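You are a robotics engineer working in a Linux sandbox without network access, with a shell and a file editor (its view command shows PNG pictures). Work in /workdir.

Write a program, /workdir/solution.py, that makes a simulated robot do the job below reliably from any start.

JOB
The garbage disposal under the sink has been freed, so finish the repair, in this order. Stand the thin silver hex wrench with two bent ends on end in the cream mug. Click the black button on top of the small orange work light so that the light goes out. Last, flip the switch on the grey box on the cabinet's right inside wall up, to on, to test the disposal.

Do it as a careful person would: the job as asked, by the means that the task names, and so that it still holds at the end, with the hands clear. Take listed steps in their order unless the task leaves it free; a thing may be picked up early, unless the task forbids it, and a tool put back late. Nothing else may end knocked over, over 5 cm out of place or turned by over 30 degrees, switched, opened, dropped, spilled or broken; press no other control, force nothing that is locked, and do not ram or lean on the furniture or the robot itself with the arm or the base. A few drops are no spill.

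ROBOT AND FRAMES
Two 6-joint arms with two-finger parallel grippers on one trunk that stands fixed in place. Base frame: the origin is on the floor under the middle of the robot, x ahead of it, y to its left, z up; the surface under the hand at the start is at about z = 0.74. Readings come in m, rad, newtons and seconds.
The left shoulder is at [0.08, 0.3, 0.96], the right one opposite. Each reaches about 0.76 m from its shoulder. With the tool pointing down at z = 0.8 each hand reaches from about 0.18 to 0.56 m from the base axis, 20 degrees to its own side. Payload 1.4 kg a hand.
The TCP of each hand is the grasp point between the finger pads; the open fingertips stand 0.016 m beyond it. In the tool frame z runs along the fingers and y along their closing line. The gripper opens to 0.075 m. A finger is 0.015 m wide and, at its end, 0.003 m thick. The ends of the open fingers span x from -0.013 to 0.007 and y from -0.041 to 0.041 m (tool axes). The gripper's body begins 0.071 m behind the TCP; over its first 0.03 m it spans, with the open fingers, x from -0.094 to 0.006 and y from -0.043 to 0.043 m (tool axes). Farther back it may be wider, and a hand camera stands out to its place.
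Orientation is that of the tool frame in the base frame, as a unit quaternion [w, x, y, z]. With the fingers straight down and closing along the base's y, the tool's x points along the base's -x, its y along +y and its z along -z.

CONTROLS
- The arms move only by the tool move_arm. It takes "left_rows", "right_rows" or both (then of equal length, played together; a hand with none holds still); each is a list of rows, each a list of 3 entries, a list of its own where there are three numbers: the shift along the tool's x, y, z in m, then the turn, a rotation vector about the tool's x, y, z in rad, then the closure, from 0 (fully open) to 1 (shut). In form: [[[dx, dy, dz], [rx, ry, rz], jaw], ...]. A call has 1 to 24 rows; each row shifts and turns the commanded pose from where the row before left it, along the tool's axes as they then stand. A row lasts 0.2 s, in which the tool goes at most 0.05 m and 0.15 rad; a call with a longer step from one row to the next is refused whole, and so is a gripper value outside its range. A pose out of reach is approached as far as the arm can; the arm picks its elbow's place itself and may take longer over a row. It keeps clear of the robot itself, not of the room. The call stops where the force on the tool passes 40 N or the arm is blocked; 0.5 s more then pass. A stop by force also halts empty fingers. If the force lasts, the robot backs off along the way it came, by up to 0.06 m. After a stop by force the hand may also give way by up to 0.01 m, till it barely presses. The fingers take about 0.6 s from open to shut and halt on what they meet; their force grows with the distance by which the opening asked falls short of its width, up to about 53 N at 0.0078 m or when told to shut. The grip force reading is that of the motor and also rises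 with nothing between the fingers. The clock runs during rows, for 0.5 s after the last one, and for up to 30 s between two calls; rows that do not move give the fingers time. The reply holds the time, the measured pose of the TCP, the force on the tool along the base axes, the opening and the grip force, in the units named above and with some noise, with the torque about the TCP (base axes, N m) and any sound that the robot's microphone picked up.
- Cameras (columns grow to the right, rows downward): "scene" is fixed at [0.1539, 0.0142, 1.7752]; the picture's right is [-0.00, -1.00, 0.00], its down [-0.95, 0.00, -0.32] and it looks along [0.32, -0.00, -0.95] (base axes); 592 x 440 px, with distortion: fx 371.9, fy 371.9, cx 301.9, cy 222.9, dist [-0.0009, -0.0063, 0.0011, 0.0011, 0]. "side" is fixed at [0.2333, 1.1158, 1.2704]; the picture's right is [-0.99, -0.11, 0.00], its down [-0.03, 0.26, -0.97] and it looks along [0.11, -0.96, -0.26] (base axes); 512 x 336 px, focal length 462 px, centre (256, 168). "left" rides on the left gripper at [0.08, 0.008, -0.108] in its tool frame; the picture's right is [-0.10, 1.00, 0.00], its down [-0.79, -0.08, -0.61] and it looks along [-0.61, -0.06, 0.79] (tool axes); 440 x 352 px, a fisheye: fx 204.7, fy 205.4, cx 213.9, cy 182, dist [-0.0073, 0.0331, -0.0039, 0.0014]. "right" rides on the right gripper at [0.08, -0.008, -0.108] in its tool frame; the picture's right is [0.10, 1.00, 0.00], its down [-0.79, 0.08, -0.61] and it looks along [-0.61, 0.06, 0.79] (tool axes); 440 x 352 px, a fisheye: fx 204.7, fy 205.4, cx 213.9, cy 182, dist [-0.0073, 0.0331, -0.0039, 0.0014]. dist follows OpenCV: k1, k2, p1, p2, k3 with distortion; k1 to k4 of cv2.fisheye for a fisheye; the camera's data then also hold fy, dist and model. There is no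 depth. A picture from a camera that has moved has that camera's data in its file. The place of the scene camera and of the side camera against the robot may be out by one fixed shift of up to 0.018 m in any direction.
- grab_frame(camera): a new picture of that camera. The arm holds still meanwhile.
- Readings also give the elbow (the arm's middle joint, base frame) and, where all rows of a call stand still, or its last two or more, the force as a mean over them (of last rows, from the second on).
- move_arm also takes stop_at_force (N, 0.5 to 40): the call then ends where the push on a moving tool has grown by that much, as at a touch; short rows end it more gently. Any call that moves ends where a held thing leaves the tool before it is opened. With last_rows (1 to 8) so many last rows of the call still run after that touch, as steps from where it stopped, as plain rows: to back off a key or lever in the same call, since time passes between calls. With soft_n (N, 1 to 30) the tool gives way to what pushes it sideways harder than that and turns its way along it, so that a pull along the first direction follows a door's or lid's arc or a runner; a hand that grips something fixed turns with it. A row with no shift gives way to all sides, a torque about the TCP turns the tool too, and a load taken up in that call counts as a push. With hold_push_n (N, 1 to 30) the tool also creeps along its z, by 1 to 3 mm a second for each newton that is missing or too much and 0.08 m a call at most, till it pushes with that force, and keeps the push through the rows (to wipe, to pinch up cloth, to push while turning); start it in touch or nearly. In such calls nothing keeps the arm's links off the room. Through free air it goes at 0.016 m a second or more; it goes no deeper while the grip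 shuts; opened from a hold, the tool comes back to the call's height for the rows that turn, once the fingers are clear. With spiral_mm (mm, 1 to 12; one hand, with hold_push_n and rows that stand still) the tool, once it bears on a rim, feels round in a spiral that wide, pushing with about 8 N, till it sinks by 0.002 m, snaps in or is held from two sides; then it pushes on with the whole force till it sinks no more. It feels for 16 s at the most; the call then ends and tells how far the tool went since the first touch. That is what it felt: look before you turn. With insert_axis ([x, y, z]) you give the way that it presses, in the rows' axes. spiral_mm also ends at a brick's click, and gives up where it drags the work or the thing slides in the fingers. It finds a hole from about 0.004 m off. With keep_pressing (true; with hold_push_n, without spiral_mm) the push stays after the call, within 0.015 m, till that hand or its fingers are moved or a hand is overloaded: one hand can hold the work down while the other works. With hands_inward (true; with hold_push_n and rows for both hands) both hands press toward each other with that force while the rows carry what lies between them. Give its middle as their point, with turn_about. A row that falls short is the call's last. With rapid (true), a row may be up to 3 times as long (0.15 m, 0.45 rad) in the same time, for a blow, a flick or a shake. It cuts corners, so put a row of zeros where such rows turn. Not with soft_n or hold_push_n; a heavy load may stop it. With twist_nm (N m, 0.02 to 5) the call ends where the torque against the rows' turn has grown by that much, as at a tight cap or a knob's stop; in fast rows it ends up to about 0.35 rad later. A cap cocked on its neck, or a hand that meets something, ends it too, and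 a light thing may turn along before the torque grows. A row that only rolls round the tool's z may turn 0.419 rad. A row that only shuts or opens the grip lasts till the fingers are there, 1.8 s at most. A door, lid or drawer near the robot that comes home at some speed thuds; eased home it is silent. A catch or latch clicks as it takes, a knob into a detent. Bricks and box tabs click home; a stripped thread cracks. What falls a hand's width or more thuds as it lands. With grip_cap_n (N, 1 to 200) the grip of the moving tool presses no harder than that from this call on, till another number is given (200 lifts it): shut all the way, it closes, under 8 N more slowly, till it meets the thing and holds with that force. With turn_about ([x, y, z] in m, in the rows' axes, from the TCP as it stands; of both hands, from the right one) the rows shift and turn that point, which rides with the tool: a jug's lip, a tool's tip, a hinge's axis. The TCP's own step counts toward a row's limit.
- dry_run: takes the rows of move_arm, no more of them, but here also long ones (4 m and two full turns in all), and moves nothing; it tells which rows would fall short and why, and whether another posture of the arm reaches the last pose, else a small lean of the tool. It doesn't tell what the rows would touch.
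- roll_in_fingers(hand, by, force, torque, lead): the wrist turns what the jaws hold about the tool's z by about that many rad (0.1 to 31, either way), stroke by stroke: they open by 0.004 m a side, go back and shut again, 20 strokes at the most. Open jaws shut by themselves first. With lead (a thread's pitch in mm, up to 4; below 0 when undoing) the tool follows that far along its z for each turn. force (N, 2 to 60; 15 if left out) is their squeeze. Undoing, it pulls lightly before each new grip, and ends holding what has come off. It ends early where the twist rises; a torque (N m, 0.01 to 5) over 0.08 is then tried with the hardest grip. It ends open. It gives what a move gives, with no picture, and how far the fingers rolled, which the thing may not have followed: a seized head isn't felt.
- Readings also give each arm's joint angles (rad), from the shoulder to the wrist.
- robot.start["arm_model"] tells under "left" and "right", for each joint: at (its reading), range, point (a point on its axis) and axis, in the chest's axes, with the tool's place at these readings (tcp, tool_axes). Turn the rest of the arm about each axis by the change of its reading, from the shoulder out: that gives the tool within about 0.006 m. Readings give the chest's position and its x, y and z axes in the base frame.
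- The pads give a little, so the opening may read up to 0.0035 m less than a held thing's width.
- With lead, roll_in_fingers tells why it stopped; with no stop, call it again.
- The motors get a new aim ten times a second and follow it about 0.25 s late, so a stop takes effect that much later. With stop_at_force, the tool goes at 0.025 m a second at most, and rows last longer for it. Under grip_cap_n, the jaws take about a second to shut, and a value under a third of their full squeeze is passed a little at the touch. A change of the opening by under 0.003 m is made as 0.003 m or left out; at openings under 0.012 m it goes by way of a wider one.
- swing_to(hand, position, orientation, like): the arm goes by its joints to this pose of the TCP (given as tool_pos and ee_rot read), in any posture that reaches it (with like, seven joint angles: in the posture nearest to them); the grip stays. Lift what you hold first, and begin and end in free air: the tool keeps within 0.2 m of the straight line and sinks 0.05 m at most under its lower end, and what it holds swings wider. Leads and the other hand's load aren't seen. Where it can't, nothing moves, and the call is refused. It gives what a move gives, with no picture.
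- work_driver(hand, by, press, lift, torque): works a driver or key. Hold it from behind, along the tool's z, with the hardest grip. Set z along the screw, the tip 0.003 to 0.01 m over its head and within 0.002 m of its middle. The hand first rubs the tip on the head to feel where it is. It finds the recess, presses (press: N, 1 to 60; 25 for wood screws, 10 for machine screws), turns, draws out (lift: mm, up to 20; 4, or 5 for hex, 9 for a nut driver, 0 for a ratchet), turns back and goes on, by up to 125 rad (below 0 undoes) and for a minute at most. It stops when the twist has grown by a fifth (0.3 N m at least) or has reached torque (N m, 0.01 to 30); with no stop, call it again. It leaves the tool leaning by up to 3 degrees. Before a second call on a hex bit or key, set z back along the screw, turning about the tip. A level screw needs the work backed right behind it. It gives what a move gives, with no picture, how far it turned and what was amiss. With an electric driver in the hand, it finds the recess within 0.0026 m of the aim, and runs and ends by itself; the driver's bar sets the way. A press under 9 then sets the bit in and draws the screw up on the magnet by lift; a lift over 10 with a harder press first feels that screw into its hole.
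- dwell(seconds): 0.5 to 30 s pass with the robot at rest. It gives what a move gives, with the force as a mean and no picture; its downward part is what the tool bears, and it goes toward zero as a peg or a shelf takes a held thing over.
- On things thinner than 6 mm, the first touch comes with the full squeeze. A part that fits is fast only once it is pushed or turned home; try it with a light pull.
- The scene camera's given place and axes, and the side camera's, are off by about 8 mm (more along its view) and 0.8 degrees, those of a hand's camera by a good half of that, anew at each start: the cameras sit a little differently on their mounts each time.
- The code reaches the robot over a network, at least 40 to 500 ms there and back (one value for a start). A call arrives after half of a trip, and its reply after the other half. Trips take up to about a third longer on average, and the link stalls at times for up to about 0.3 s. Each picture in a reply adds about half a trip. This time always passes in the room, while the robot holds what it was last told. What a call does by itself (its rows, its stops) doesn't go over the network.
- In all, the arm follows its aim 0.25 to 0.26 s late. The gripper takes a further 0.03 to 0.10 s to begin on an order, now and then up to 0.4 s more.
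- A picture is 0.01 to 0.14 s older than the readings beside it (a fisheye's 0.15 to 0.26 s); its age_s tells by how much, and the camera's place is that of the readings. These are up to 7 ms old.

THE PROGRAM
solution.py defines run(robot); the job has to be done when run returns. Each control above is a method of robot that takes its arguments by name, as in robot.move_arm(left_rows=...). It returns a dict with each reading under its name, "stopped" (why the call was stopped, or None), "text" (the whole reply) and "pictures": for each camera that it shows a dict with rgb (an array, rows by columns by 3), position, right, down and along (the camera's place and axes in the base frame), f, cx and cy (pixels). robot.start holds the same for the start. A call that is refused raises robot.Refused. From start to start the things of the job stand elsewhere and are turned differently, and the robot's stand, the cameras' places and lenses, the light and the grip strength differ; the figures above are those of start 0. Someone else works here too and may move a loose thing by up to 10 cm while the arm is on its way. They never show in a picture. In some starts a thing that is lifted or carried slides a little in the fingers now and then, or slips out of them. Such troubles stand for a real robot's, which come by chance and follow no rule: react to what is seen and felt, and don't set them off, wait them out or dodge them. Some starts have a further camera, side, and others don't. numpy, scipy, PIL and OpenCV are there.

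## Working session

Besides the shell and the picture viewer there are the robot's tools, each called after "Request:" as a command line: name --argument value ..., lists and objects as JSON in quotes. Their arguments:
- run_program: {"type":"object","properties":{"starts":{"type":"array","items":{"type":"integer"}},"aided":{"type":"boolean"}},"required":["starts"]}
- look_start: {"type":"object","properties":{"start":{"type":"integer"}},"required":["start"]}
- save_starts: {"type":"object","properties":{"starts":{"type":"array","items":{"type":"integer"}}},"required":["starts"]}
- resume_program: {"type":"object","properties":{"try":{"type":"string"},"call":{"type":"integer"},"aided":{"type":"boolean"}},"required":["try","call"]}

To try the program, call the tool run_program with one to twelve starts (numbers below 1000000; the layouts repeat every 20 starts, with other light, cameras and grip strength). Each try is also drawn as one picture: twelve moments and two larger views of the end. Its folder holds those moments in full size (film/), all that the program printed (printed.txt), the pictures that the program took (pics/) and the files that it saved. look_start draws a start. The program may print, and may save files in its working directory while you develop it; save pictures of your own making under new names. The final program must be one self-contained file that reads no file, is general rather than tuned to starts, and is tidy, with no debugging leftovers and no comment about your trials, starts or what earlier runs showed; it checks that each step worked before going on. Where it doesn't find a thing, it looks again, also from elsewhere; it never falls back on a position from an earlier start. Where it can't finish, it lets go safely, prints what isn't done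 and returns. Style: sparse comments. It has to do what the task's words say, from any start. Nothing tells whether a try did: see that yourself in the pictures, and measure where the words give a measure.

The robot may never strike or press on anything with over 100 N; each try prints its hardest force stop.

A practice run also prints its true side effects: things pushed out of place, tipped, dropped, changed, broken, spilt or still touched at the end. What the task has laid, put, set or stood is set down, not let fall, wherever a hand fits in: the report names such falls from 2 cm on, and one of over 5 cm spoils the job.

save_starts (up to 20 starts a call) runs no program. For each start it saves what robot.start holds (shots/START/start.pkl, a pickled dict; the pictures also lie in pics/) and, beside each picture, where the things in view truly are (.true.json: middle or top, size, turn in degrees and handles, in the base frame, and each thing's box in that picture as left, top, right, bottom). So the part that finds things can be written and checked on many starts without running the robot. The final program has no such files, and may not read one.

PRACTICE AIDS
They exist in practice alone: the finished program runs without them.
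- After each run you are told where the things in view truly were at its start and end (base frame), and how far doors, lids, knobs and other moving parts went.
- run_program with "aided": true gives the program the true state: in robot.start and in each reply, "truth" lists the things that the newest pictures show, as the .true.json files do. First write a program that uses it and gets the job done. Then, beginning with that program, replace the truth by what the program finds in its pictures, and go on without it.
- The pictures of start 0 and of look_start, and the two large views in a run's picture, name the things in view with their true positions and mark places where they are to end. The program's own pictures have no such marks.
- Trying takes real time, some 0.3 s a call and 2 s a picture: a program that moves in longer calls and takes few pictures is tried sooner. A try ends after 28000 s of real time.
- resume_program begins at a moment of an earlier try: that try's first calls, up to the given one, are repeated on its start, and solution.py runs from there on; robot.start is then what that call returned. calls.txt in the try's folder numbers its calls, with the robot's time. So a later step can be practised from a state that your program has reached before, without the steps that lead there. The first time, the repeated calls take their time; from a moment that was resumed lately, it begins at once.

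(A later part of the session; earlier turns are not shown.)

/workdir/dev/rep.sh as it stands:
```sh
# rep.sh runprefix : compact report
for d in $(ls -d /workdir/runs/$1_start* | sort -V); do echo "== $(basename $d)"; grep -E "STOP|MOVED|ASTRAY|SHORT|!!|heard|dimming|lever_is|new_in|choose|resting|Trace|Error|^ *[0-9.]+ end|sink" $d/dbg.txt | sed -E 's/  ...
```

Request:
run_program --starts '[111,118,130,101,100,102,104,106,107,116]'

```text
start 111: the program ran to its end; ended at 171 s after 90 calls; force stops 0; side effects: none; picture: runs/024_start111/film.png
truly, at the start (base frame, m): offset hex wrench middle [0.283, 0.12, 0.743], turned 174.0 degrees; mug middle [0.326, -0.061, 0.787], turned -113.0 degrees; work light button middle [0.374, 0.2, 0.825], slid to -0.0 (shut 0.0, open 0.003); disposal switch middle [0.717, -0.089, 1.034], turned to -25.0 degrees (shut -25.0, open 25.0); work light middle [0.374, 0.2, 0.781], turned -90.0 degrees; radish end middle [0.479, -0.275, 0.75], turned -5.0 degrees; radish end middle [0.491, -0.32, 0.751], turned 25.0 degrees; radish end middle [0.491, -0.23, 0.751], turned -35.0 degrees; adjustable spanner middle [0.42, 0.43, 0.748], turned -90.0 degrees; water pump pliers middle [0.489, 0.129, 0.748], turned -82.0 degrees; tongs middle [0.591, -0.326, 0.755], turned -90.0 degrees; carrot end middle [0.509, -0.117, 0.755], turned -90.0 degrees; scrap bowl middle [0.509, -0.1, 0.774], turned -90.0 degrees; carrot end middle [0.494, -0.091, 0.755], turned -10.0 degrees; flat screwdriver middle [0.589, 0.16, 0.755], turned -96.0 degrees; carrot end middle [0.524, -0.092, 0.755], turned -50.0 degrees
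truly, at the end (base frame, m): offset hex wrench middle [0.349, -0.051, 0.8], turned 118.0 degrees; mug middle [0.326, -0.06, 0.787], turned -113.0 degrees; work light button middle [0.374, 0.2, 0.825], slid to -0.0 (shut 0.0, open 0.003); disposal switch middle [0.717, -0.089, 1.046], turned to 25.0 degrees (shut -25.0, open 25.0); adjustable spanner middle [0.42, 0.43, 0.748], turned -90.0 degrees; scrubbing brush middle [0.472, -0.59, 0.782], turned -5.0 degrees; sponge middle [0.45, 0.605, 0.756]; right cabinet door middle [0.607, -0.378, 1.047], turned to 177.0 degrees (shut 0.0, open 178.0); work light middle [0.374, 0.2, 0.781], turned -90.0 degrees; radish end middle [0.491, -0.32, 0.751], turned 25.0 degrees; radish end middle [0.479, -0.275, 0.75], turned -5.0 degrees
truly, parts that move: work light button slides from 0 (shut) to 3 (open) mm: -0 at the start, -0 to 1.8 on the way, -0 at the end; disposal switch turns from -25 (shut) to 25 (open) degrees: -25 at the start, -25 to 25 on the way, 25 at the end; right cabinet door turns from 0 (shut) to 178 (open) degrees: 177 at the start, 177 to 177 on the way, 177 at the end; tank temperature dial turns from -70 (shut) to 70 (open) degrees: 0 at the start, 0 to 0 on the way, 0 at the end

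start 118: the program ran to its end; ended at 607 s after 241 calls; force stops 0; side effects: none; picture: runs/024_start118/film.png
truly, at the start (base frame, m): offset hex wrench middle [0.31, 0.007, 0.743], turned 137.0 degrees; mug middle [0.337, -0.181, 0.787], turned -70.0 degrees; work light button middle [0.435, 0.117, 0.825], slid to -0.0 (shut 0.0, open 0.003); disposal switch middle [0.817, -0.139, 1.034], turned to -25.0 degrees (shut -25.0, open 25.0); adjustable spanner middle [0.52, 0.38, 0.748], turned -90.0 degrees; radish end middle [0.54, -0.358, 0.75], turned -5.0 degrees; radish end middle [0.552, -0.313, 0.751], turned -35.0 degrees; work light middle [0.435, 0.117, 0.781], turned -90.0 degrees; radish end middle [0.552, -0.403, 0.751], turned 25.0 degrees; carrot end middle [0.57, -0.2, 0.755], turned -90.0 degrees; scrap bowl middle [0.57, -0.183, 0.774], turned -90.0 degrees; carrot end middle [0.555, -0.174, 0.755], turned -10.0 degrees; carrot end middle [0.585, -0.175, 0.755], turned -50.0 degrees; tongs middle [0.653, -0.409, 0.755], turned -90.0 degrees; water pump pliers middle [0.55, 0.046, 0.748], turned -82.0 degrees; sponge middle [0.55, 0.555, 0.756]
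truly, at the end (base frame, m): offset hex wrench middle [0.33, -0.148, 0.8], turned -106.0 degrees; mug middle [0.337, -0.18, 0.787], turned -70.0 degrees; work light button middle [0.435, 0.117, 0.825], slid to -0.0 (shut 0.0, open 0.003); disposal switch middle [0.817, -0.139, 1.046], turned to 25.0 degrees (shut -25.0, open 25.0); adjustable spanner middle [0.52, 0.38, 0.748], turned -90.0 degrees; radish end middle [0.552, -0.403, 0.751], turned 25.0 degrees; radish end middle [0.54, -0.358, 0.75], turned -5.0 degrees; sponge middle [0.55, 0.555, 0.756]
truly, parts that move: work light button slides from 0 (shut) to 3 (open) mm: -0 at the start, -0 to 2.7 on the way, -0 at the end; disposal switch turns from -25 (shut) to 25 (open) degrees: -25 at the start, -25 to 25 on the way, 25 at the end; right cabinet door turns from 0 (shut) to 178 (open) degrees: 177 at the start, 177 to 177 on the way, 177 at the end; tank temperature dial turns from -70 (shut) to 70 (open) degrees: 0 at the start, 0 to 0 on the way, 0 at the end
Starting over, as the wrench is not where it was.
Starting over, as the wrench is not where it was.
Starting over, as the wrench is not where it was.

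start 130: the program ran to its end; ended at 303 s after 149 calls; force stops 0; side effects: none; picture: runs/024_start130/film.png
truly, at the start (base frame, m): offset hex wrench middle [0.563, -0.024, 0.743], turned 47.0 degrees; mug middle [0.343, -0.088, 0.787], turned -5.0 degrees; work light button middle [0.673, 0.058, 0.825], slid to -0.0 (shut 0.0, open 0.003); disposal switch middle [0.762, -0.393, 1.034], turned to -25.0 degrees (shut -25.0, open 25.0); radish end middle [0.412, -0.352, 0.75], turned -50.0 degrees; radish end middle [0.452, -0.329, 0.751], turned -80.0 degrees; radish end middle [0.388, -0.392, 0.751], turned -20.0 degrees; carrot end middle [0.544, -0.262, 0.755], turned -135.0 degrees; scrap bowl middle [0.556, -0.25, 0.774], turned -135.0 degrees; carrot end middle [0.552, -0.233, 0.755], turned -55.0 degrees; tongs middle [0.455, -0.468, 0.755], turned -135.0 degrees; carrot end middle [0.573, -0.254, 0.755], turned -95.0 degrees; right cabinet door middle [0.48, -0.52, 1.047], turned to 177.0 degrees (shut 0.0, open 178.0); scrubbing brush middle [0.235, -0.574, 0.782], turned -50.0 degrees; work light middle [0.673, 0.058, 0.781], turned -135.0 degrees; water pump pliers middle [0.704, -0.073, 0.748], turned -127.0 degrees
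truly, at the end (base frame, m): offset hex wrench middle [0.345, -0.093, 0.802], turned -54.0 degrees; mug middle [0.343, -0.088, 0.787], turned -5.0 degrees; work light button middle [0.673, 0.058, 0.825], slid to -0.0 (shut 0.0, open 0.003); disposal switch middle [0.762, -0.393, 1.034], turned to -25.0 degrees (shut -25.0, open 25.0); right cabinet door middle [0.48, -0.52, 1.047], turned to 177.0 degrees (shut 0.0, open 178.0); scrubbing brush middle [0.235, -0.574, 0.782], turned -50.0 degrees; radish end middle [0.388, -0.392, 0.751], turned -20.0 degrees; radish end middle [0.412, -0.352, 0.75], turned -50.0 degrees; tongs middle [0.455, -0.468, 0.755], turned -135.0 degrees; radish end middle [0.452, -0.329, 0.751], turned -80.0 degrees
truly, parts that move: work light button slides from 0 (shut) to 3 (open) mm: -0 at the start, -0 to -0 on the way, -0 at the end; disposal switch turns from -25 (shut) to 25 (open) degrees: -25 at the start, -25 to -25 on the way, -25 at the end; right cabinet door turns from 0 (shut) to 178 (open) degrees: 177 at the start, 177 to 177 on the way, 177 at the end; bench cupboard door turns from 0 (shut) to 108 (open) degrees: 0 at the start, 0 to 0 on the way, 0 at the end
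Starting over, as the work light is not where it was.
Starting over, as the work light is not where it was.
Starting over, as the work light is not where it was.
Starting over, as the work light is not where it was.
Starting over, as the work light is not where it was.
Starting over, as the work light is not where it was.
Stopped, as the light stays on. Not done: click the work light off; flip the disposal switch on.

start 101: the program ran to its end; ended at 281 s after 143 calls; force stops 0; side effects: none; picture: runs/024_start101/film.png
truly, at the start (base frame, m): offset hex wrench middle [0.497, -0.179, 0.743], turned -143.0 degrees; mug middle [0.594, -0.28, 0.787], turned -69.0 degrees; work light button middle [0.387, 0.086, 0.825], slid to -0.0 (shut 0.0, open 0.003); disposal switch middle [0.818, 0.197, 1.034], turned to -25.0 degrees (shut -25.0, open 25.0); adjustable spanner middle [0.24, 0.354, 0.748], turned -45.0 degrees; flat screwdriver middle [0.568, 0.21, 0.755], turned -51.0 degrees; work light middle [0.387, 0.086, 0.781], turned -45.0 degrees; water pump pliers middle [0.519, 0.117, 0.748], turned -37.0 degrees; sponge middle [0.138, 0.499, 0.756]; carrot end middle [0.679, -0.035, 0.755], turned 35.0 degrees; scrap bowl middle [0.695, -0.03, 0.774], turned -45.0 degrees; carrot end middle [0.707, -0.042, 0.755], turned -45.0 degrees; radish end middle [0.774, -0.135, 0.751], turned 10.0 degrees; carrot end middle [0.699, -0.014, 0.755], turned -5.0 degrees; radish end middle [0.798, -0.175, 0.75], turned 40.0 degrees
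truly, at the end (base frame, m): offset hex wrench middle [0.597, -0.263, 0.797], turned -25.0 degrees; mug middle [0.594, -0.28, 0.787], turned -69.0 degrees; work light button middle [0.387, 0.086, 0.825], slid to -0.0 (shut 0.0, open 0.003); disposal switch middle [0.818, 0.197, 1.046], turned to 25.0 degrees (shut -25.0, open 25.0); sponge middle [0.138, 0.499, 0.756]; adjustable spanner middle [0.24, 0.354, 0.748], turned -45.0 degrees; white bottle cap middle [0.387, 0.818, 1.009], turned -173.0 degrees; green cleaner bottle middle [0.387, 0.818, 0.878], turned -173.0 degrees
truly, parts that move: work light button slides from 0 (shut) to 3 (open) mm: -0 at the start, -0 to 1.5 on the way, -0 at the end; disposal switch turns from -25 (shut) to 25 (open) degrees: -25 at the start, -25 to 25 on the way, 25 at the end; right cabinet door turns from 0 (shut) to 178 (open) degrees: 177 at the start, 177 to 177 on the way, 177 at the end; tank temperature dial turns from -70 (shut) to 70 (open) degrees: 0 at the start, 0 to 0 on the way, 0 at the end

start 100: the program ran to its end; ended at 189 s after 107 calls; force stops 0; side effects: none; picture: runs/024_start100/film.png
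truly, at the start (base frame, m): offset hex wrench middle [0.297, 0.125, 0.743], turned -40.0 degrees; mug middle [0.327, -0.141, 0.787], turned 176.0 degrees; work light button middle [0.378, 0.25, 0.825], slid to -0.0 (shut 0.0, open 0.003); disposal switch middle [0.717, -0.039, 1.034], turned to -25.0 degrees (shut -25.0, open 25.0); work light middle [0.378, 0.25, 0.781], turned -90.0 degrees; radish end middle [0.495, -0.27, 0.751], turned 25.0 degrees; radish end middle [0.483, -0.225, 0.75], turned -5.0 degrees; water pump pliers middle [0.493, 0.179, 0.748], turned -82.0 degrees; radish end middle [0.495, -0.18, 0.751], turned -35.0 degrees; adjustable spanner middle [0.42, 0.48, 0.748], turned -90.0 degrees; tongs middle [0.595, -0.276, 0.755], turned -90.0 degrees; flat screwdriver middle [0.593, 0.21, 0.755], turned -96.0 degrees; right cabinet door middle [0.607, -0.328, 1.047], turned to 177.0 degrees (shut 0.0, open 178.0); scrubbing brush middle [0.472, -0.54, 0.782], turned -5.0 degrees; carrot end middle [0.513, -0.067, 0.755], turned -90.0 degrees; scrap bowl middle [0.513, -0.05, 0.774], turned -90.0 degrees
truly, at the end (base frame, m): offset hex wrench middle [0.36, -0.149, 0.8], turned -62.0 degrees; mug middle [0.327, -0.141, 0.787], turned 176.0 degrees; work light button middle [0.378, 0.25, 0.825], slid to -0.0 (shut 0.0, open 0.003); disposal switch middle [0.717, -0.039, 1.046], turned to 25.0 degrees (shut -25.0, open 25.0); adjustable spanner middle [0.42, 0.48, 0.748], turned -90.0 degrees; scrubbing brush middle [0.472, -0.54, 0.782], turned -5.0 degrees; work light middle [0.378, 0.25, 0.781], turned -90.0 degrees; sponge middle [0.45, 0.655, 0.756]; right cabinet door middle [0.607, -0.328, 1.047], turned to 177.0 degrees (shut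 0.0, open 178.0); radish end middle [0.495, -0.27, 0.751], turned 25.0 degrees
truly, parts that move: work light button slides from 0 (shut) to 3 (open) mm: -0 at the start, -0 to 2.5 on the way, -0 at the end; disposal switch turns from -25 (shut) to 25 (open) degrees: -25 at the start, -25 to 25 on the way, 25 at the end; right cabinet door turns from 0 (shut) to 178 (open) degrees: 177 at the start, 177 to 177 on the way, 177 at the end; tank temperature dial turns from -70 (shut) to 70 (open) degrees: 0 at the start, 0 to 0 on the way, 0 at the end

start 102: the program ran to its end; ended at 284 s after 135 calls; force stops 7, the hardest at 42 N; side effects: none; picture: runs/024_start102/film.png
truly, at the start (base frame, m): offset hex wrench middle [0.38, -0.022, 0.743], turned -166.0 degrees; mug middle [0.364, -0.269, 0.787], turned 165.0 degrees; work light button middle [0.418, 0.2, 0.825], slid to -0.0 (shut 0.0, open 0.003); disposal switch middle [0.767, -0.089, 1.034], turned to -25.0 degrees (shut -25.0, open 25.0); work light middle [0.418, 0.2, 0.781], turned -90.0 degrees; radish end middle [0.523, -0.275, 0.75], turned -5.0 degrees; adjustable spanner middle [0.47, 0.43, 0.748], turned -90.0 degrees; radish end middle [0.535, -0.32, 0.751], turned 25.0 degrees; radish end middle [0.535, -0.23, 0.751], turned -35.0 degrees; water pump pliers middle [0.533, 0.129, 0.748], turned -82.0 degrees; carrot end middle [0.553, -0.117, 0.755], turned -90.0 degrees; tongs middle [0.635, -0.326, 0.755], turned -90.0 degrees; scrap bowl middle [0.553, -0.1, 0.774], turned -90.0 degrees; carrot end middle [0.538, -0.091, 0.755], turned -10.0 degrees; flat screwdriver middle [0.633, 0.16, 0.755], turned -96.0 degrees; carrot end middle [0.568, -0.092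, 0.755], turned -50.0 degrees
truly, at the end (base frame, m): offset hex wrench middle [0.392, -0.275, 0.797], turned -58.0 degrees; mug middle [0.364, -0.269, 0.787], turned 166.0 degrees; work light button middle [0.418, 0.2, 0.825], slid to -0.0 (shut 0.0, open 0.003); disposal switch middle [0.767, -0.089, 1.046], turned to 25.0 degrees (shut -25.0, open 25.0); adjustable spanner middle [0.47, 0.43, 0.748], turned -90.0 degrees; sponge middle [0.5, 0.605, 0.756]; scrubbing brush middle [0.522, -0.59, 0.782], turned -5.0 degrees; work light middle [0.418, 0.2, 0.781], turned -90.0 degrees
truly, parts that move: work light button slides from 0 (shut) to 3 (open) mm: -0 at the start, -0 to 2.1 on the way, -0 at the end; disposal switch turns from -25 (shut) to 25 (open) degrees: -25 at the start, -25 to 25 on the way, 25 at the end; right cabinet door turns from 0 (shut) to 178 (open) degrees: 177 at the start, 177 to 177 on the way, 177 at the end

start 104: the program ran to its end; ended at 178 s after 93 calls; force stops 0; side effects: none; picture: runs/024_start104/film.png
truly, at the start (base frame, m): offset hex wrench middle [0.284, -0.027, 0.743], turned -95.0 degrees; mug middle [0.58, -0.163, 0.787], turned -60.0 degrees; work light button middle [0.247, 0.177, 0.825], slid to -0.0 (shut 0.0, open 0.003); disposal switch middle [0.747, 0.268, 1.034], turned to -25.0 degrees (shut -25.0, open 25.0); flat screwdriver middle [0.428, 0.301, 0.755], turned -51.0 degrees; water pump pliers middle [0.379, 0.208, 0.748], turned -37.0 degrees; work light middle [0.247, 0.177, 0.781], turned -45.0 degrees; adjustable spanner middle [0.17, 0.424, 0.748], turned -45.0 degrees; carrot end middle [0.559, 0.077, 0.755], turned -5.0 degrees; scrap bowl middle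 [0.555, 0.06, 0.774], turned -45.0 degrees; carrot end middle [0.539, 0.056, 0.755], turned 35.0 degrees; carrot end middle [0.567, 0.048, 0.755], turned -45.0 degrees; radish end middle [0.658, -0.085, 0.75], turned 40.0 degrees; radish end middle [0.634, -0.045, 0.751], turned 10.0 degrees; radish end middle [0.698, -0.108, 0.751], turned 70.0 degrees; sponge middle [0.067, 0.569, 0.756]
truly, at the end (base frame, m): offset hex wrench middle [0.573, -0.135, 0.797], turned -160.0 degrees; mug middle [0.58, -0.163, 0.787], turned -60.0 degrees; work light button middle [0.247, 0.177, 0.825], slid to -0.0 (shut 0.0, open 0.003); disposal switch middle [0.747, 0.268, 1.046], turned to 25.0 degrees (shut -25.0, open 25.0); adjustable spanner middle [0.17, 0.424, 0.748], turned -45.0 degrees; sponge middle [0.067, 0.569, 0.756]; flat screwdriver middle [0.428, 0.301, 0.755], turned -51.0 degrees; work light middle [0.247, 0.177, 0.781], turned -45.0 degrees; water pump pliers middle [0.379, 0.208, 0.748], turned -37.0 degrees
truly, parts that move: work light button slides from 0 (shut) to 3 (open) mm: -0 at the start, -0 to 2.1 on the way, -0 at the end; disposal switch turns from -25 (shut) to 25 (open) degrees: -25 at the start, -25 to 25 on the way, 25 at the end; right cabinet door turns from 0 (shut) to 178 (open) degrees: 177 at the start, 177 to 177 on the way, 177 at the end; tank temperature dial turns from -70 (shut) to 70 (open) degrees: 0 at the start, 0 to 0 on the way, 0 at the end

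start 106: the program ran to its end; ended at 189 s after 99 calls; force stops 0; side effects: none; picture: runs/024_start106/film.png
truly, at the start (base frame, m): offset hex wrench middle [0.281, -0.033, 0.743], turned 77.0 degrees; mug middle [0.254, -0.189, 0.787], turned -166.0 degrees; work light button middle [0.301, 0.2, 0.825], slid to -0.0 (shut 0.0, open 0.003); disposal switch middle [0.717, -0.089, 1.034], turned to -25.0 degrees (shut -25.0, open 25.0); radish end middle [0.406, -0.275, 0.75], turned -5.0 degrees; radish end middle [0.418, -0.32, 0.751], turned 25.0 degrees; radish end middle [0.418, -0.23, 0.751], turned -35.0 degrees; work light middle [0.301, 0.2, 0.781], turned -90.0 degrees; tongs middle [0.519, -0.326, 0.755], turned -90.0 degrees; adjustable spanner middle [0.42, 0.43, 0.748], turned -90.0 degrees; water pump pliers middle [0.416, 0.129, 0.748], turned -82.0 degrees; flat screwdriver middle [0.516, 0.16, 0.755], turned -96.0 degrees; carrot end middle [0.436, -0.117, 0.755], turned -90.0 degrees; scrap bowl middle [0.436, -0.1, 0.774], turned -90.0 degrees; carrot end middle [0.421, -0.091, 0.755], turned -10.0 degrees; carrot end middle [0.451, -0.092, 0.755], turned -50.0 degrees
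truly, at the end (base frame, m): offset hex wrench middle [0.266, -0.177, 0.797], turned 79.0 degrees; mug middle [0.254, -0.189, 0.787], turned -166.0 degrees; work light button middle [0.301, 0.2, 0.825], slid to -0.0 (shut 0.0, open 0.003); disposal switch middle [0.717, -0.089, 1.046], turned to 25.0 degrees (shut -25.0, open 25.0); adjustable spanner middle [0.42, 0.43, 0.748], turned -90.0 degrees; scrubbing brush middle [0.472, -0.59, 0.782], turned -5.0 degrees; sponge middle [0.45, 0.605, 0.756]; radish end middle [0.418, -0.32, 0.751], turned 25.0 degrees; work light middle [0.301, 0.2, 0.781], turned -90.0 degrees; right cabinet door middle [0.607, -0.378, 1.047], turned to 177.0 degrees (shut 0.0, open 178.0); radish end middle [0.406, -0.275, 0.75], turned -5.0 degrees; radish end middle [0.418, -0.23, 0.751], turned -35.0 degrees; tongs middle [0.519, -0.326, 0.755], turned -90.0 degrees
truly, parts that move: work light button slides from 0 (shut) to 3 (open) mm: -0 at the start, -0 to 2 on the way, -0 at the end; disposal switch turns from -25 (shut) to 25 (open) degrees: -25 at the start, -25 to 25 on the way, 25 at the end; right cabinet door turns from 0 (shut) to 178 (open) degrees: 177 at the start, 177 to 177 on the way, 177 at the end; tank temperature dial turns from -70 (shut) to 70 (open) degrees: 0 at the start, 0 to 0 on the way, 0 at the end

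start 107: the program ran to its end; ended at 181 s after 99 calls; force stops 0; side effects: none; picture: runs/024_start107/film.png
truly, at the start (base frame, m): offset hex wrench middle [0.362, 0.195, 0.743], turned 152.0 degrees; mug middle [0.356, -0.116, 0.787], turned 65.0 degrees; work light button middle [0.385, 0.31, 0.825], slid to -0.0 (shut 0.0, open 0.003); disposal switch middle [0.767, -0.039, 1.034], turned to -25.0 degrees (shut -25.0, open 25.0); work light middle [0.385, 0.31, 0.781], turned -90.0 degrees; water pump pliers middle [0.5, 0.239, 0.748], turned -82.0 degrees; radish end middle [0.502, -0.21, 0.751], turned 25.0 degrees; radish end middle [0.49, -0.165, 0.75], turned -5.0 degrees; adjustable spanner middle [0.47, 0.48, 0.748], turned -90.0 degrees; flat screwdriver middle [0.6, 0.27, 0.755], turned -96.0 degrees; radish end middle [0.502, -0.12, 0.751], turned -35.0 degrees; tongs middle [0.603, -0.216, 0.755], turned -90.0 degrees; scrubbing brush middle [0.522, -0.54, 0.782], turned -5.0 degrees; right cabinet door middle [0.657, -0.328, 1.047], turned to 177.0 degrees (shut 0.0, open 178.0); carrot end middle [0.505, 0.019, 0.755], turned -10.0 degrees; scrap bowl middle [0.52, 0.01, 0.774], turned -90.0 degrees
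truly, at the end (base frame, m): offset hex wrench middle [0.364, -0.139, 0.8], turned 117.0 degrees; mug middle [0.356, -0.116, 0.787], turned 65.0 degrees; work light button middle [0.385, 0.31, 0.825], slid to -0.0 (shut 0.0, open 0.003); disposal switch middle [0.767, -0.039, 1.046], turned to 25.0 degrees (shut -25.0, open 25.0); work light middle [0.385, 0.31, 0.781], turned -90.0 degrees; adjustable spanner middle [0.47, 0.48, 0.748], turned -90.0 degrees; scrubbing brush middle [0.522, -0.54, 0.782], turned -5.0 degrees; sponge middle [0.5, 0.655, 0.756]; water pump pliers middle [0.5, 0.239, 0.748], turned -82.0 degrees
truly, parts that move: work light button slides from 0 (shut) to 3 (open) mm: -0 at the start, -0 to 2.3 on the way, -0 at the end; disposal switch turns from -25 (shut) to 25 (open) degrees: -25 at the start, -25 to 25 on the way, 25 at the end; right cabinet door turns from 0 (shut) to 178 (open) degrees: 177 at the start, 177 to 177 on the way, 177 at the end; tank temperature dial turns from -70 (shut) to 70 (open) degrees: 0 at the start, 0 to 0 on the way, 0 at the end

start 116: the program ran to its end; ended at 420 s after 168 calls; force stops 0; side effects: none; picture: runs/024_start116/film.png
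truly, at the start (base frame, m): offset hex wrench middle [0.51, 0.006, 0.743], turned 150.0 degrees; mug middle [0.29, -0.175, 0.787], turned -67.0 degrees; work light button middle [0.611, 0.096, 0.825], slid to -0.0 (shut 0.0, open 0.003); disposal switch middle [0.762, -0.464, 1.034], turned to -25.0 degrees (shut -25.0, open 25.0); radish end middle [0.39, -0.291, 0.751], turned -80.0 degrees; radish end middle [0.349, -0.314, 0.75], turned -50.0 degrees; radish end middle [0.326, -0.354, 0.751], turned -20.0 degrees; carrot end middle [0.482, -0.223, 0.755], turned -135.0 degrees; scrap bowl middle [0.494, -0.211, 0.774], turned -135.0 degrees; tongs middle [0.393, -0.43, 0.755], turned -135.0 degrees; carrot end middle [0.49, -0.195, 0.755], turned -55.0 degrees; carrot end middle [0.511, -0.216, 0.755], turned -95.0 degrees; work light middle [0.611, 0.096, 0.781], turned -135.0 degrees; right cabinet door middle [0.48, -0.59, 1.047], turned to 177.0 degrees (shut 0.0, open 178.0); scrubbing brush middle [0.235, -0.644, 0.782], turned -50.0 degrees; water pump pliers middle [0.642, -0.035, 0.748], turned -127.0 degrees
truly, at the end (base frame, m): offset hex wrench middle [0.28, -0.145, 0.799], turned 71.0 degrees; mug middle [0.29, -0.175, 0.787], turned -67.0 degrees; work light button middle [0.611, 0.096, 0.825], slid to -0.0 (shut 0.0, open 0.003); disposal switch middle [0.762, -0.464, 1.046], turned to 25.0 degrees (shut -25.0, open 25.0); right cabinet door middle [0.48, -0.59, 1.047], turned to 177.0 degrees (shut 0.0, open 178.0); scrubbing brush middle [0.235, -0.644, 0.782], turned -50.0 degrees; radish end middle [0.326, -0.354, 0.751], turned -20.0 degrees; tongs middle [0.393, -0.43, 0.755], turned -135.0 degrees; radish end middle [0.349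, -0.314, 0.75], turned -50.0 degrees; radish end middle [0.39, -0.291, 0.751], turned -80.0 degrees
truly, parts that move: work light button slides from 0 (shut) to 3 (open) mm: -0 at the start, -0 to 2.1 on the way, -0 at the end; disposal switch turns from -25 (shut) to 25 (open) degrees: -25 at the start, -25 to 25 on the way, 25 at the end; right cabinet door turns from 0 (shut) to 178 (open) degrees: 177 at the start, 177 to 177 on the way, 177 at the end; bench cupboard door turns from 0 (shut) to 108 (open) degrees: 0 at the start, 0 to 0 on the way, 0 at the end; tank temperature dial turns from -70 (shut) to 70 (open) degrees: 0 at the start, 0 to 0 on the way, 0 at the end
```

```bash
cd /workdir/dev; bash rep.sh 024 | cut -c1-1500; sed -n '/best_press/,$p' ../runs/024_start130/dbg.txt | head -12 | cut -c1-150
```

```text
== 024_start100
choose left end 141 angle 10 reach 88|choose left end 141 angle 10 reach 88|choose left end 138 angle 10 reach 88|sink left 0,-1,2|sink left 1,-2,-3|new_in_mouth 0.457|heard: click|sink left 1,0,-4|#22 dimming 0.0140|ASTRAY 6 rows 73,-17,-238 0.69 rad| the arm was blocked (hand on something outside)|#28 lever_is_up hand 0.0869|ASTRAY 8 rows 102,-28,-269 0.79 rad| the arm was blocked (hand on something outside)|heard: click|#32 lever_is_up hand 0.6596|end|
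== 024_start101
choose right end 219 angle -12 reach 23|choose right end 222 angle -12 reach 23|choose right end 222 angle -12 reach 23|sink left -1,-1,-12|resting_place 485,-150,743 135|sink left 0,0,4|new_in_mouth 0.017|choose right end 312 angle 14 reach 88|choose right end 318 angle 14 reach 88|choose right end 315 angle 14 reach 88|sink left 1,1,7|sink left 2,0,-5|new_in_mouth 0.304|heard: click|sink left 0,0,1|#34 dimming 0.0131|heard: click|SHORT left hand out of reach, approached as far as the arm can: row 7 |#40 lever_is_up hand 0.5869|end|
== 024_start102
choose left end 15 angle 14 reach 88|choose left end 9 angle 14 reach 88|choose left end 9 angle 14 reach 88|sink left -1,2,0|sink left 2,-3,-2|new_in_mouth 0.354|heard: click|sink left 0,0,-3|#22 dimming 0.0142|ASTRAY 1 rows -21,13,22 0.16 rad|ASTRAY 6 rows 41,10,-217 0.56 rad| the arm was blocked (hand on something outside)|ASTRAY 8 rows 54,-19,1 0.11 rad| the force on the tool passed its limit at 42 N (the readings are from|ASTRAY 24 rows 62,-24,12 0.14 rad| the force on the tool passed its limit at 40 N (the readings are from|#28 lever_is_up hand 0.0000|ASTRAY 18 rows 38,-24,12 0.17 rad| the force on the tool passed its limit at 40 N (the readings are from|ASTRAY 8 rows 57,-10,-1 0.02 rad| the force on the tool passed its limit at 40 N (the readings are from|ASTRAY 24 rows 62,-27,11 0.17 rad| the force on the tool passed its limit at 40 N (the readings are from|#30 lever_is_up hand 0.0000|ASTRAY 18 rows 29,-8,12 0.15 rad| the force on the tool passed its limit at 40 N (the readings are from|#32 lever_is_up hand 0.0602|ASTRAY 10 rows 125,44,-204 0.70 rad| the force on the tool passed its limit at 40 N (the readings are from|heard: click|#36 lever_is_up hand 0.6578|end|
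== 024_start104
choose right end 264 angle 6 reach 88|choose right end 267 angle 6 reach 88|choose right end 267 angle 6 reach 88|sink left 0,1,2|sink left 2,1,-3|new_in_mouth 0.336|heard: click|sink left 1,0,1|#22 dimming 0.0138|heard: click|#28 lever_is_up hand 0.6043|end|
== 024_start106
choose right end 258 angle 10 reach 88|choose right end 258 angle 10 reach 88|choose right end 258 angle 10 reach 88|sink left 0,-1,0|sink left 2,1,0|new_in_mouth 0.209|heard: click|sink left 1,0,-2|#22 dimming 0.0137|ASTRAY 6 rows 85,-26,-226 0.64 rad| the arm was blocked (hand on something outside)|heard: click|#28 lever_is_up hand 0.6705|end|
== 024_start107
choose left end 153 angle 6 reach 88|choose left end 153 angle 6 reach 88|choose left end 153 angle 6 reach 88|sink left 2,0,1|sink left 1,-2,2|new_in_mouth 0.554|heard: click|sink left 1,0,-3|#22 dimming 0.0135|ASTRAY 6 rows 65,18,-218 0.61 rad| the arm was blocked (hand on something outside)|heard: click|#28 lever_is_up hand 0.5771|end|
== 024_start111
choose left end 174 angle 14 reach 88|choose left end 174 angle 14 reach 88|choose left end 174 angle 14 reach 88|sink left 1,-1,-2|sink left 1,-2,-2|new_in_mouth 0.422|heard: click|sink left -1,0,-1|#22 dimming 0.0147|ASTRAY 6 rows 79,-27,-222 0.62 rad| the arm was blocked (hand on something outside)|heard: click|#28 lever_is_up hand 0.6040|end|
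== 024_start116
choose right end 330 angle 14 reach 88|choose right end 333 angle 14 reach 88|choose right end 330 angle 14 reach 88|sink left -2,-2,0|resting_place 260,-325,743 90|sink left 1,0,1|new_in_mouth 0.011|choose right end 87 angle 14 reach 88|choose right end 93 angle 14 reach 88|choose right end 90 angle 14 reach 88|sink left 1,-1,1|sink left 2,4,5|new_in_mouth 0.243|heard: click|sink left 2,-1,3|#65 dimming 0.0098|ASTRAY 6 rows 40,-16,-159 0.43 rad|heard: click|#71 lever_is_up hand 0.5748|end|
== 024_start118
choose right end 318 angle 3 reach 88|choose right end 315 angle -12 reach 88|choose right end 315 angle 3 reach 88|choose right end 315 angle -12 reach 88|choose right end 315 angle -12 reach 88|choose right end 315 angle -12 reach 88|choose right end 315 angle -12 reach 88|!! take_wrench the wrench is not where it was|new_in_mouth 0.011|choose right end 318 angle 3 reach 88|choose right end 315 angle -12 reach 88|choose right end 315 angle -12 reach 88|choose right end 315 angle -12 reach 88|choose right end 315 angle 3 reach 88|choose right end 315 angle -12 reach 88|choose right end 315 angle -12 reach 88|!! take_wrench the wrench is not where it was|new_in_mouth 0.010|choose right end 318 angle 3 reach 88|choose right end 318 angle 0 reach 23|choose right end 315 angle 3 reach 88|choose right end 315 angle 0 reach 23|choose right end 318 angle 3 reach 88|choose right end 315 angle 0 reach 23|choose right end 315 angle 3 reach 88|choose right end 315 angle 0 reach 23|choose right end 318 angle 3 reach 88|!! take_wrench the wrench is not where it was|new_in_mouth 0.012|choose right end 318 angle 0 reach 23|choose right end 315 angle 0 reach 23|choose right end 315 angle 0 reach 23|choose right end 315 angle 0 reach 23|sink left 2,3,0|resting_place 385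,0,743 135|sink left 1,1,4|new_in_mouth 0.008|choose right end 318 angle 14 reach 88|choose right end 312 angle 14 reach 88|choose right end 318 angle 14 reach 88|sink left 1,1,2|sink left 1,3,3|new_in_mouth 0.127|heard: click
== 024_start130
choose right end 228 angle -12 reach 23|choose right end 228 angle -20 reach 23|choose right end 228 angle -20 reach 23|sink left 3,1,1|resting_place 485,-25,743 255|sink left 1,0,0|new_in_mouth 0.011|choose left end 255 angle 14 reach 88|choose left end 258 angle 14 reach 88|choose left end 255 angle 14 reach 88|sink left 1,-1,-1|sink left 2,-3,-1|new_in_mouth 0.593|!! press_button the work light is not where it was|#28 dimming -0.0000|!! press_button the work light is not where it was|#34 dimming -0.0000|!! press_button the work light is not where it was|#40 dimming 0.0000|!! press_button the work light is not where it was|#46 dimming 0.0000|!! press_button the work light is not where it was|#52 dimming -0.0000|!! press_button the work light is not where it was|#58 dimming 0.0000|!! click_light the light stays on|end|
177.1 -- best_press left z [ 0.753 -0.322 -0.574] 0.0s
186.6 -- travel left 660,44,918  22.9s
186.6 #23 find_button hand 0.61 at 681,46,832 off 10,7,5   1.2s
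190.6 -- reach left left 0,-2,1  7.0s
190.6 #24 find_button hand 0.20 at 599,89,823 off -82,43,-4   0.8s
190.6 !! press_button the work light is not where it was
198.2 -- travel left 227,472,1040  9.4s
198.2 #25 find_mug 0.85 at 321,-104,835 off    1.5s
198.2 #26 find_button 0.64 at 671,39,826 off    2.4s
198.2 #27 find_bowl 0.77 at 553,-270,810 off    0.8s
198.2 #28 dimming -0.0000
198.2 -- best_press left z [ 0.753 -0.322 -0.574] 0.1s
```

```bash
cd /workdir/dev; export OMP_NUM_THREADS=1 OPENBLAS_NUM_THREADS=1; sed -n '/best_flick/,$p' ../runs/024_start102/dbg.txt | cut -c1-130; python sh.py 024_start130:23,24 024_start102:26,27,28,29
```

```text
154.6 -- best_flick right z [ 0.942 -0.19   0.276] open 0.000 merit 1.51 0.6s
164.9 -- travel right 613,-67,1009  21.8s
164.9 #23 fit_switch hand 0.70 at 802,-84,1019 off 8,15,-21   4.7s
164.9 -- best_flick right z [ 0.962 -0.179  0.208] open 0.000 merit 1.26 0.2s
170.3 -- travel right 679,-65,989  9.1s
170.3 #24 fit_switch hand 0.71 at 798,-88,1021 off -4,-4,1   1.0s
170.3 -- best_flick right z [ 0.945 -0.176  0.276] open 0.000 merit 1.43 0.2s
173.7 -- travel right 695,-73,990  4.5s
176.4 -- reach right left -1,0,3  4.7s
176.4 #25 fit_switch hand 0.74 at 799,-88,1023 off 1,0,2   0.6s
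180.9 -- reach right left -1,0,0  6.7s
180.9 #26 fit_switch hand 0.73 at 800,-88,1025 off 1,0,2   0.2s
183.4 -- grip 0.000 -> 0.0000 2.8s
191.4 -- reach right left 0,0,-3  14.0s
200.3    ASTRAY 1 rows -21,13,22 0.16 rad
200.3 -- reach right left -5,2,5  29.7s
203.0    ASTRAY 6 rows 41,10,-217 0.56 rad
203.0    STOP move_arm stopped in row 6 (right hand): the arm was blocked (hand on something outside); the commanded pose i
206.6    ASTRAY 8 rows 54,-19,1 0.11 rad
206.6    STOP move_arm stopped in row 2 (right hand): the force on the tool passed its limit at 42 N (the readings are from
209.5    ASTRAY 24 rows 62,-24,12 0.14 rad
209.5    STOP move_arm stopped in row 4 (right hand): the force on the tool passed its limit at 40 N (the readings are from
210.6 -- reach right left 66,-28,13 stopped in row 4 (right hand): the force on the tool passed its limit at 40 N (the readings ar
210.6 -- lift_lever  96.3s
217.1 -- grip 0.072 -> 0.0196 24.3s
217.1 #27 fit_switch hand 0.72 at 797,-87,1027 off -2,1,2   0.4s
217.1 #28 lever_is_up hand 0.0000
219.9    ASTRAY 18 rows 38,-24,12 0.17 rad
219.9    STOP move_arm stopped in row 3 (right hand): the force on the tool passed its limit at 40 N (the readings are from
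221.0 -- reach right left 38,-25,11 stopped in row 3 (right hand): the force on the tool passed its limit at 40 N (the readings ar
222.3    ASTRAY 8 rows 57,-10,-1 0.02 rad
222.3    STOP move_arm stopped in row 2 (right hand): the force on the tool passed its limit at 40 N (the readings are from
225.2    ASTRAY 24 rows 62,-27,11 0.17 rad
225.2    STOP move_arm stopped in row 4 (right hand): the force on the tool passed its limit at 40 N (the readings are from
226.3 -- reach right left 64,-30,11 stopped in row 4 (right hand): the force on the tool passed its limit at 40 N (the readings ar
226.3 -- lift_lever  21.8s
233.7 -- grip 0.072 -> 0.0227 14.3s
233.7 #29 fit_switch hand 0.72 at 798,-88,1026 off 1,-1,0   0.4s
233.7 #30 lever_is_up hand 0.0000
237.2    ASTRAY 18 rows 29,-8,12 0.15 rad
237.2    STOP move_arm stopped in row 6 (right hand): the force on the tool passed its limit at 40 N (the readings are from
238.4 -- reach right left 29,-12,8 stopped in row 6 (right hand): the force on the tool passed its limit at 40 N (the readings are
243.1 -- reach right left -2,1,3  3.0s
243.1 -- lift_lever  14.2s
244.9 -- grip 0.072 -> 0.0715 2.7s
244.9 #31 fit_switch hand 0.74 at 797,-88,1022 off -1,1,-5   0.4s
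244.9 #32 lever_is_up hand 0.0602
249.9 -- reach right left -1,-1,4  6.9s
249.9 #33 fit_switch hand 0.73 at 799,-88,1023 off 1,-1,1   0.8s
255.6 -- reach right left 0,1,1  7.3s
255.6 #34 fit_switch hand 0.73 at 800,-89,1025 off 1,0,2   0.4s
258.4 -- grip 0.000 -> 0.0000 3.2s
260.3 -- reach right left -1,0,1  3.1s
262.9 -- reach right left 0,0,1  4.2s
265.5    ASTRAY 10 rows 125,44,-204 0.70 rad
265.5    STOP move_arm stopped in row 9 (right hand): the force on the tool passed its limit at 40 N (the readings are from
265.5     heard: click
273.8 -- reach right left -2,0,24  3.8s
273.8 -- lift_lever  47.9s
275.1 -- grip 0.072 -> 0.0719 2.1s
275.1 #35 fit_switch hand 0.73 at 797,-85,1021 off -3,4,-4   0.3s
275.1 #36 lever_is_up hand 0.6578
275.1 -- flip_switch  284.8s
284.0 -- travel right 227,-472,1040  13.5s
284.0 end 809s
```

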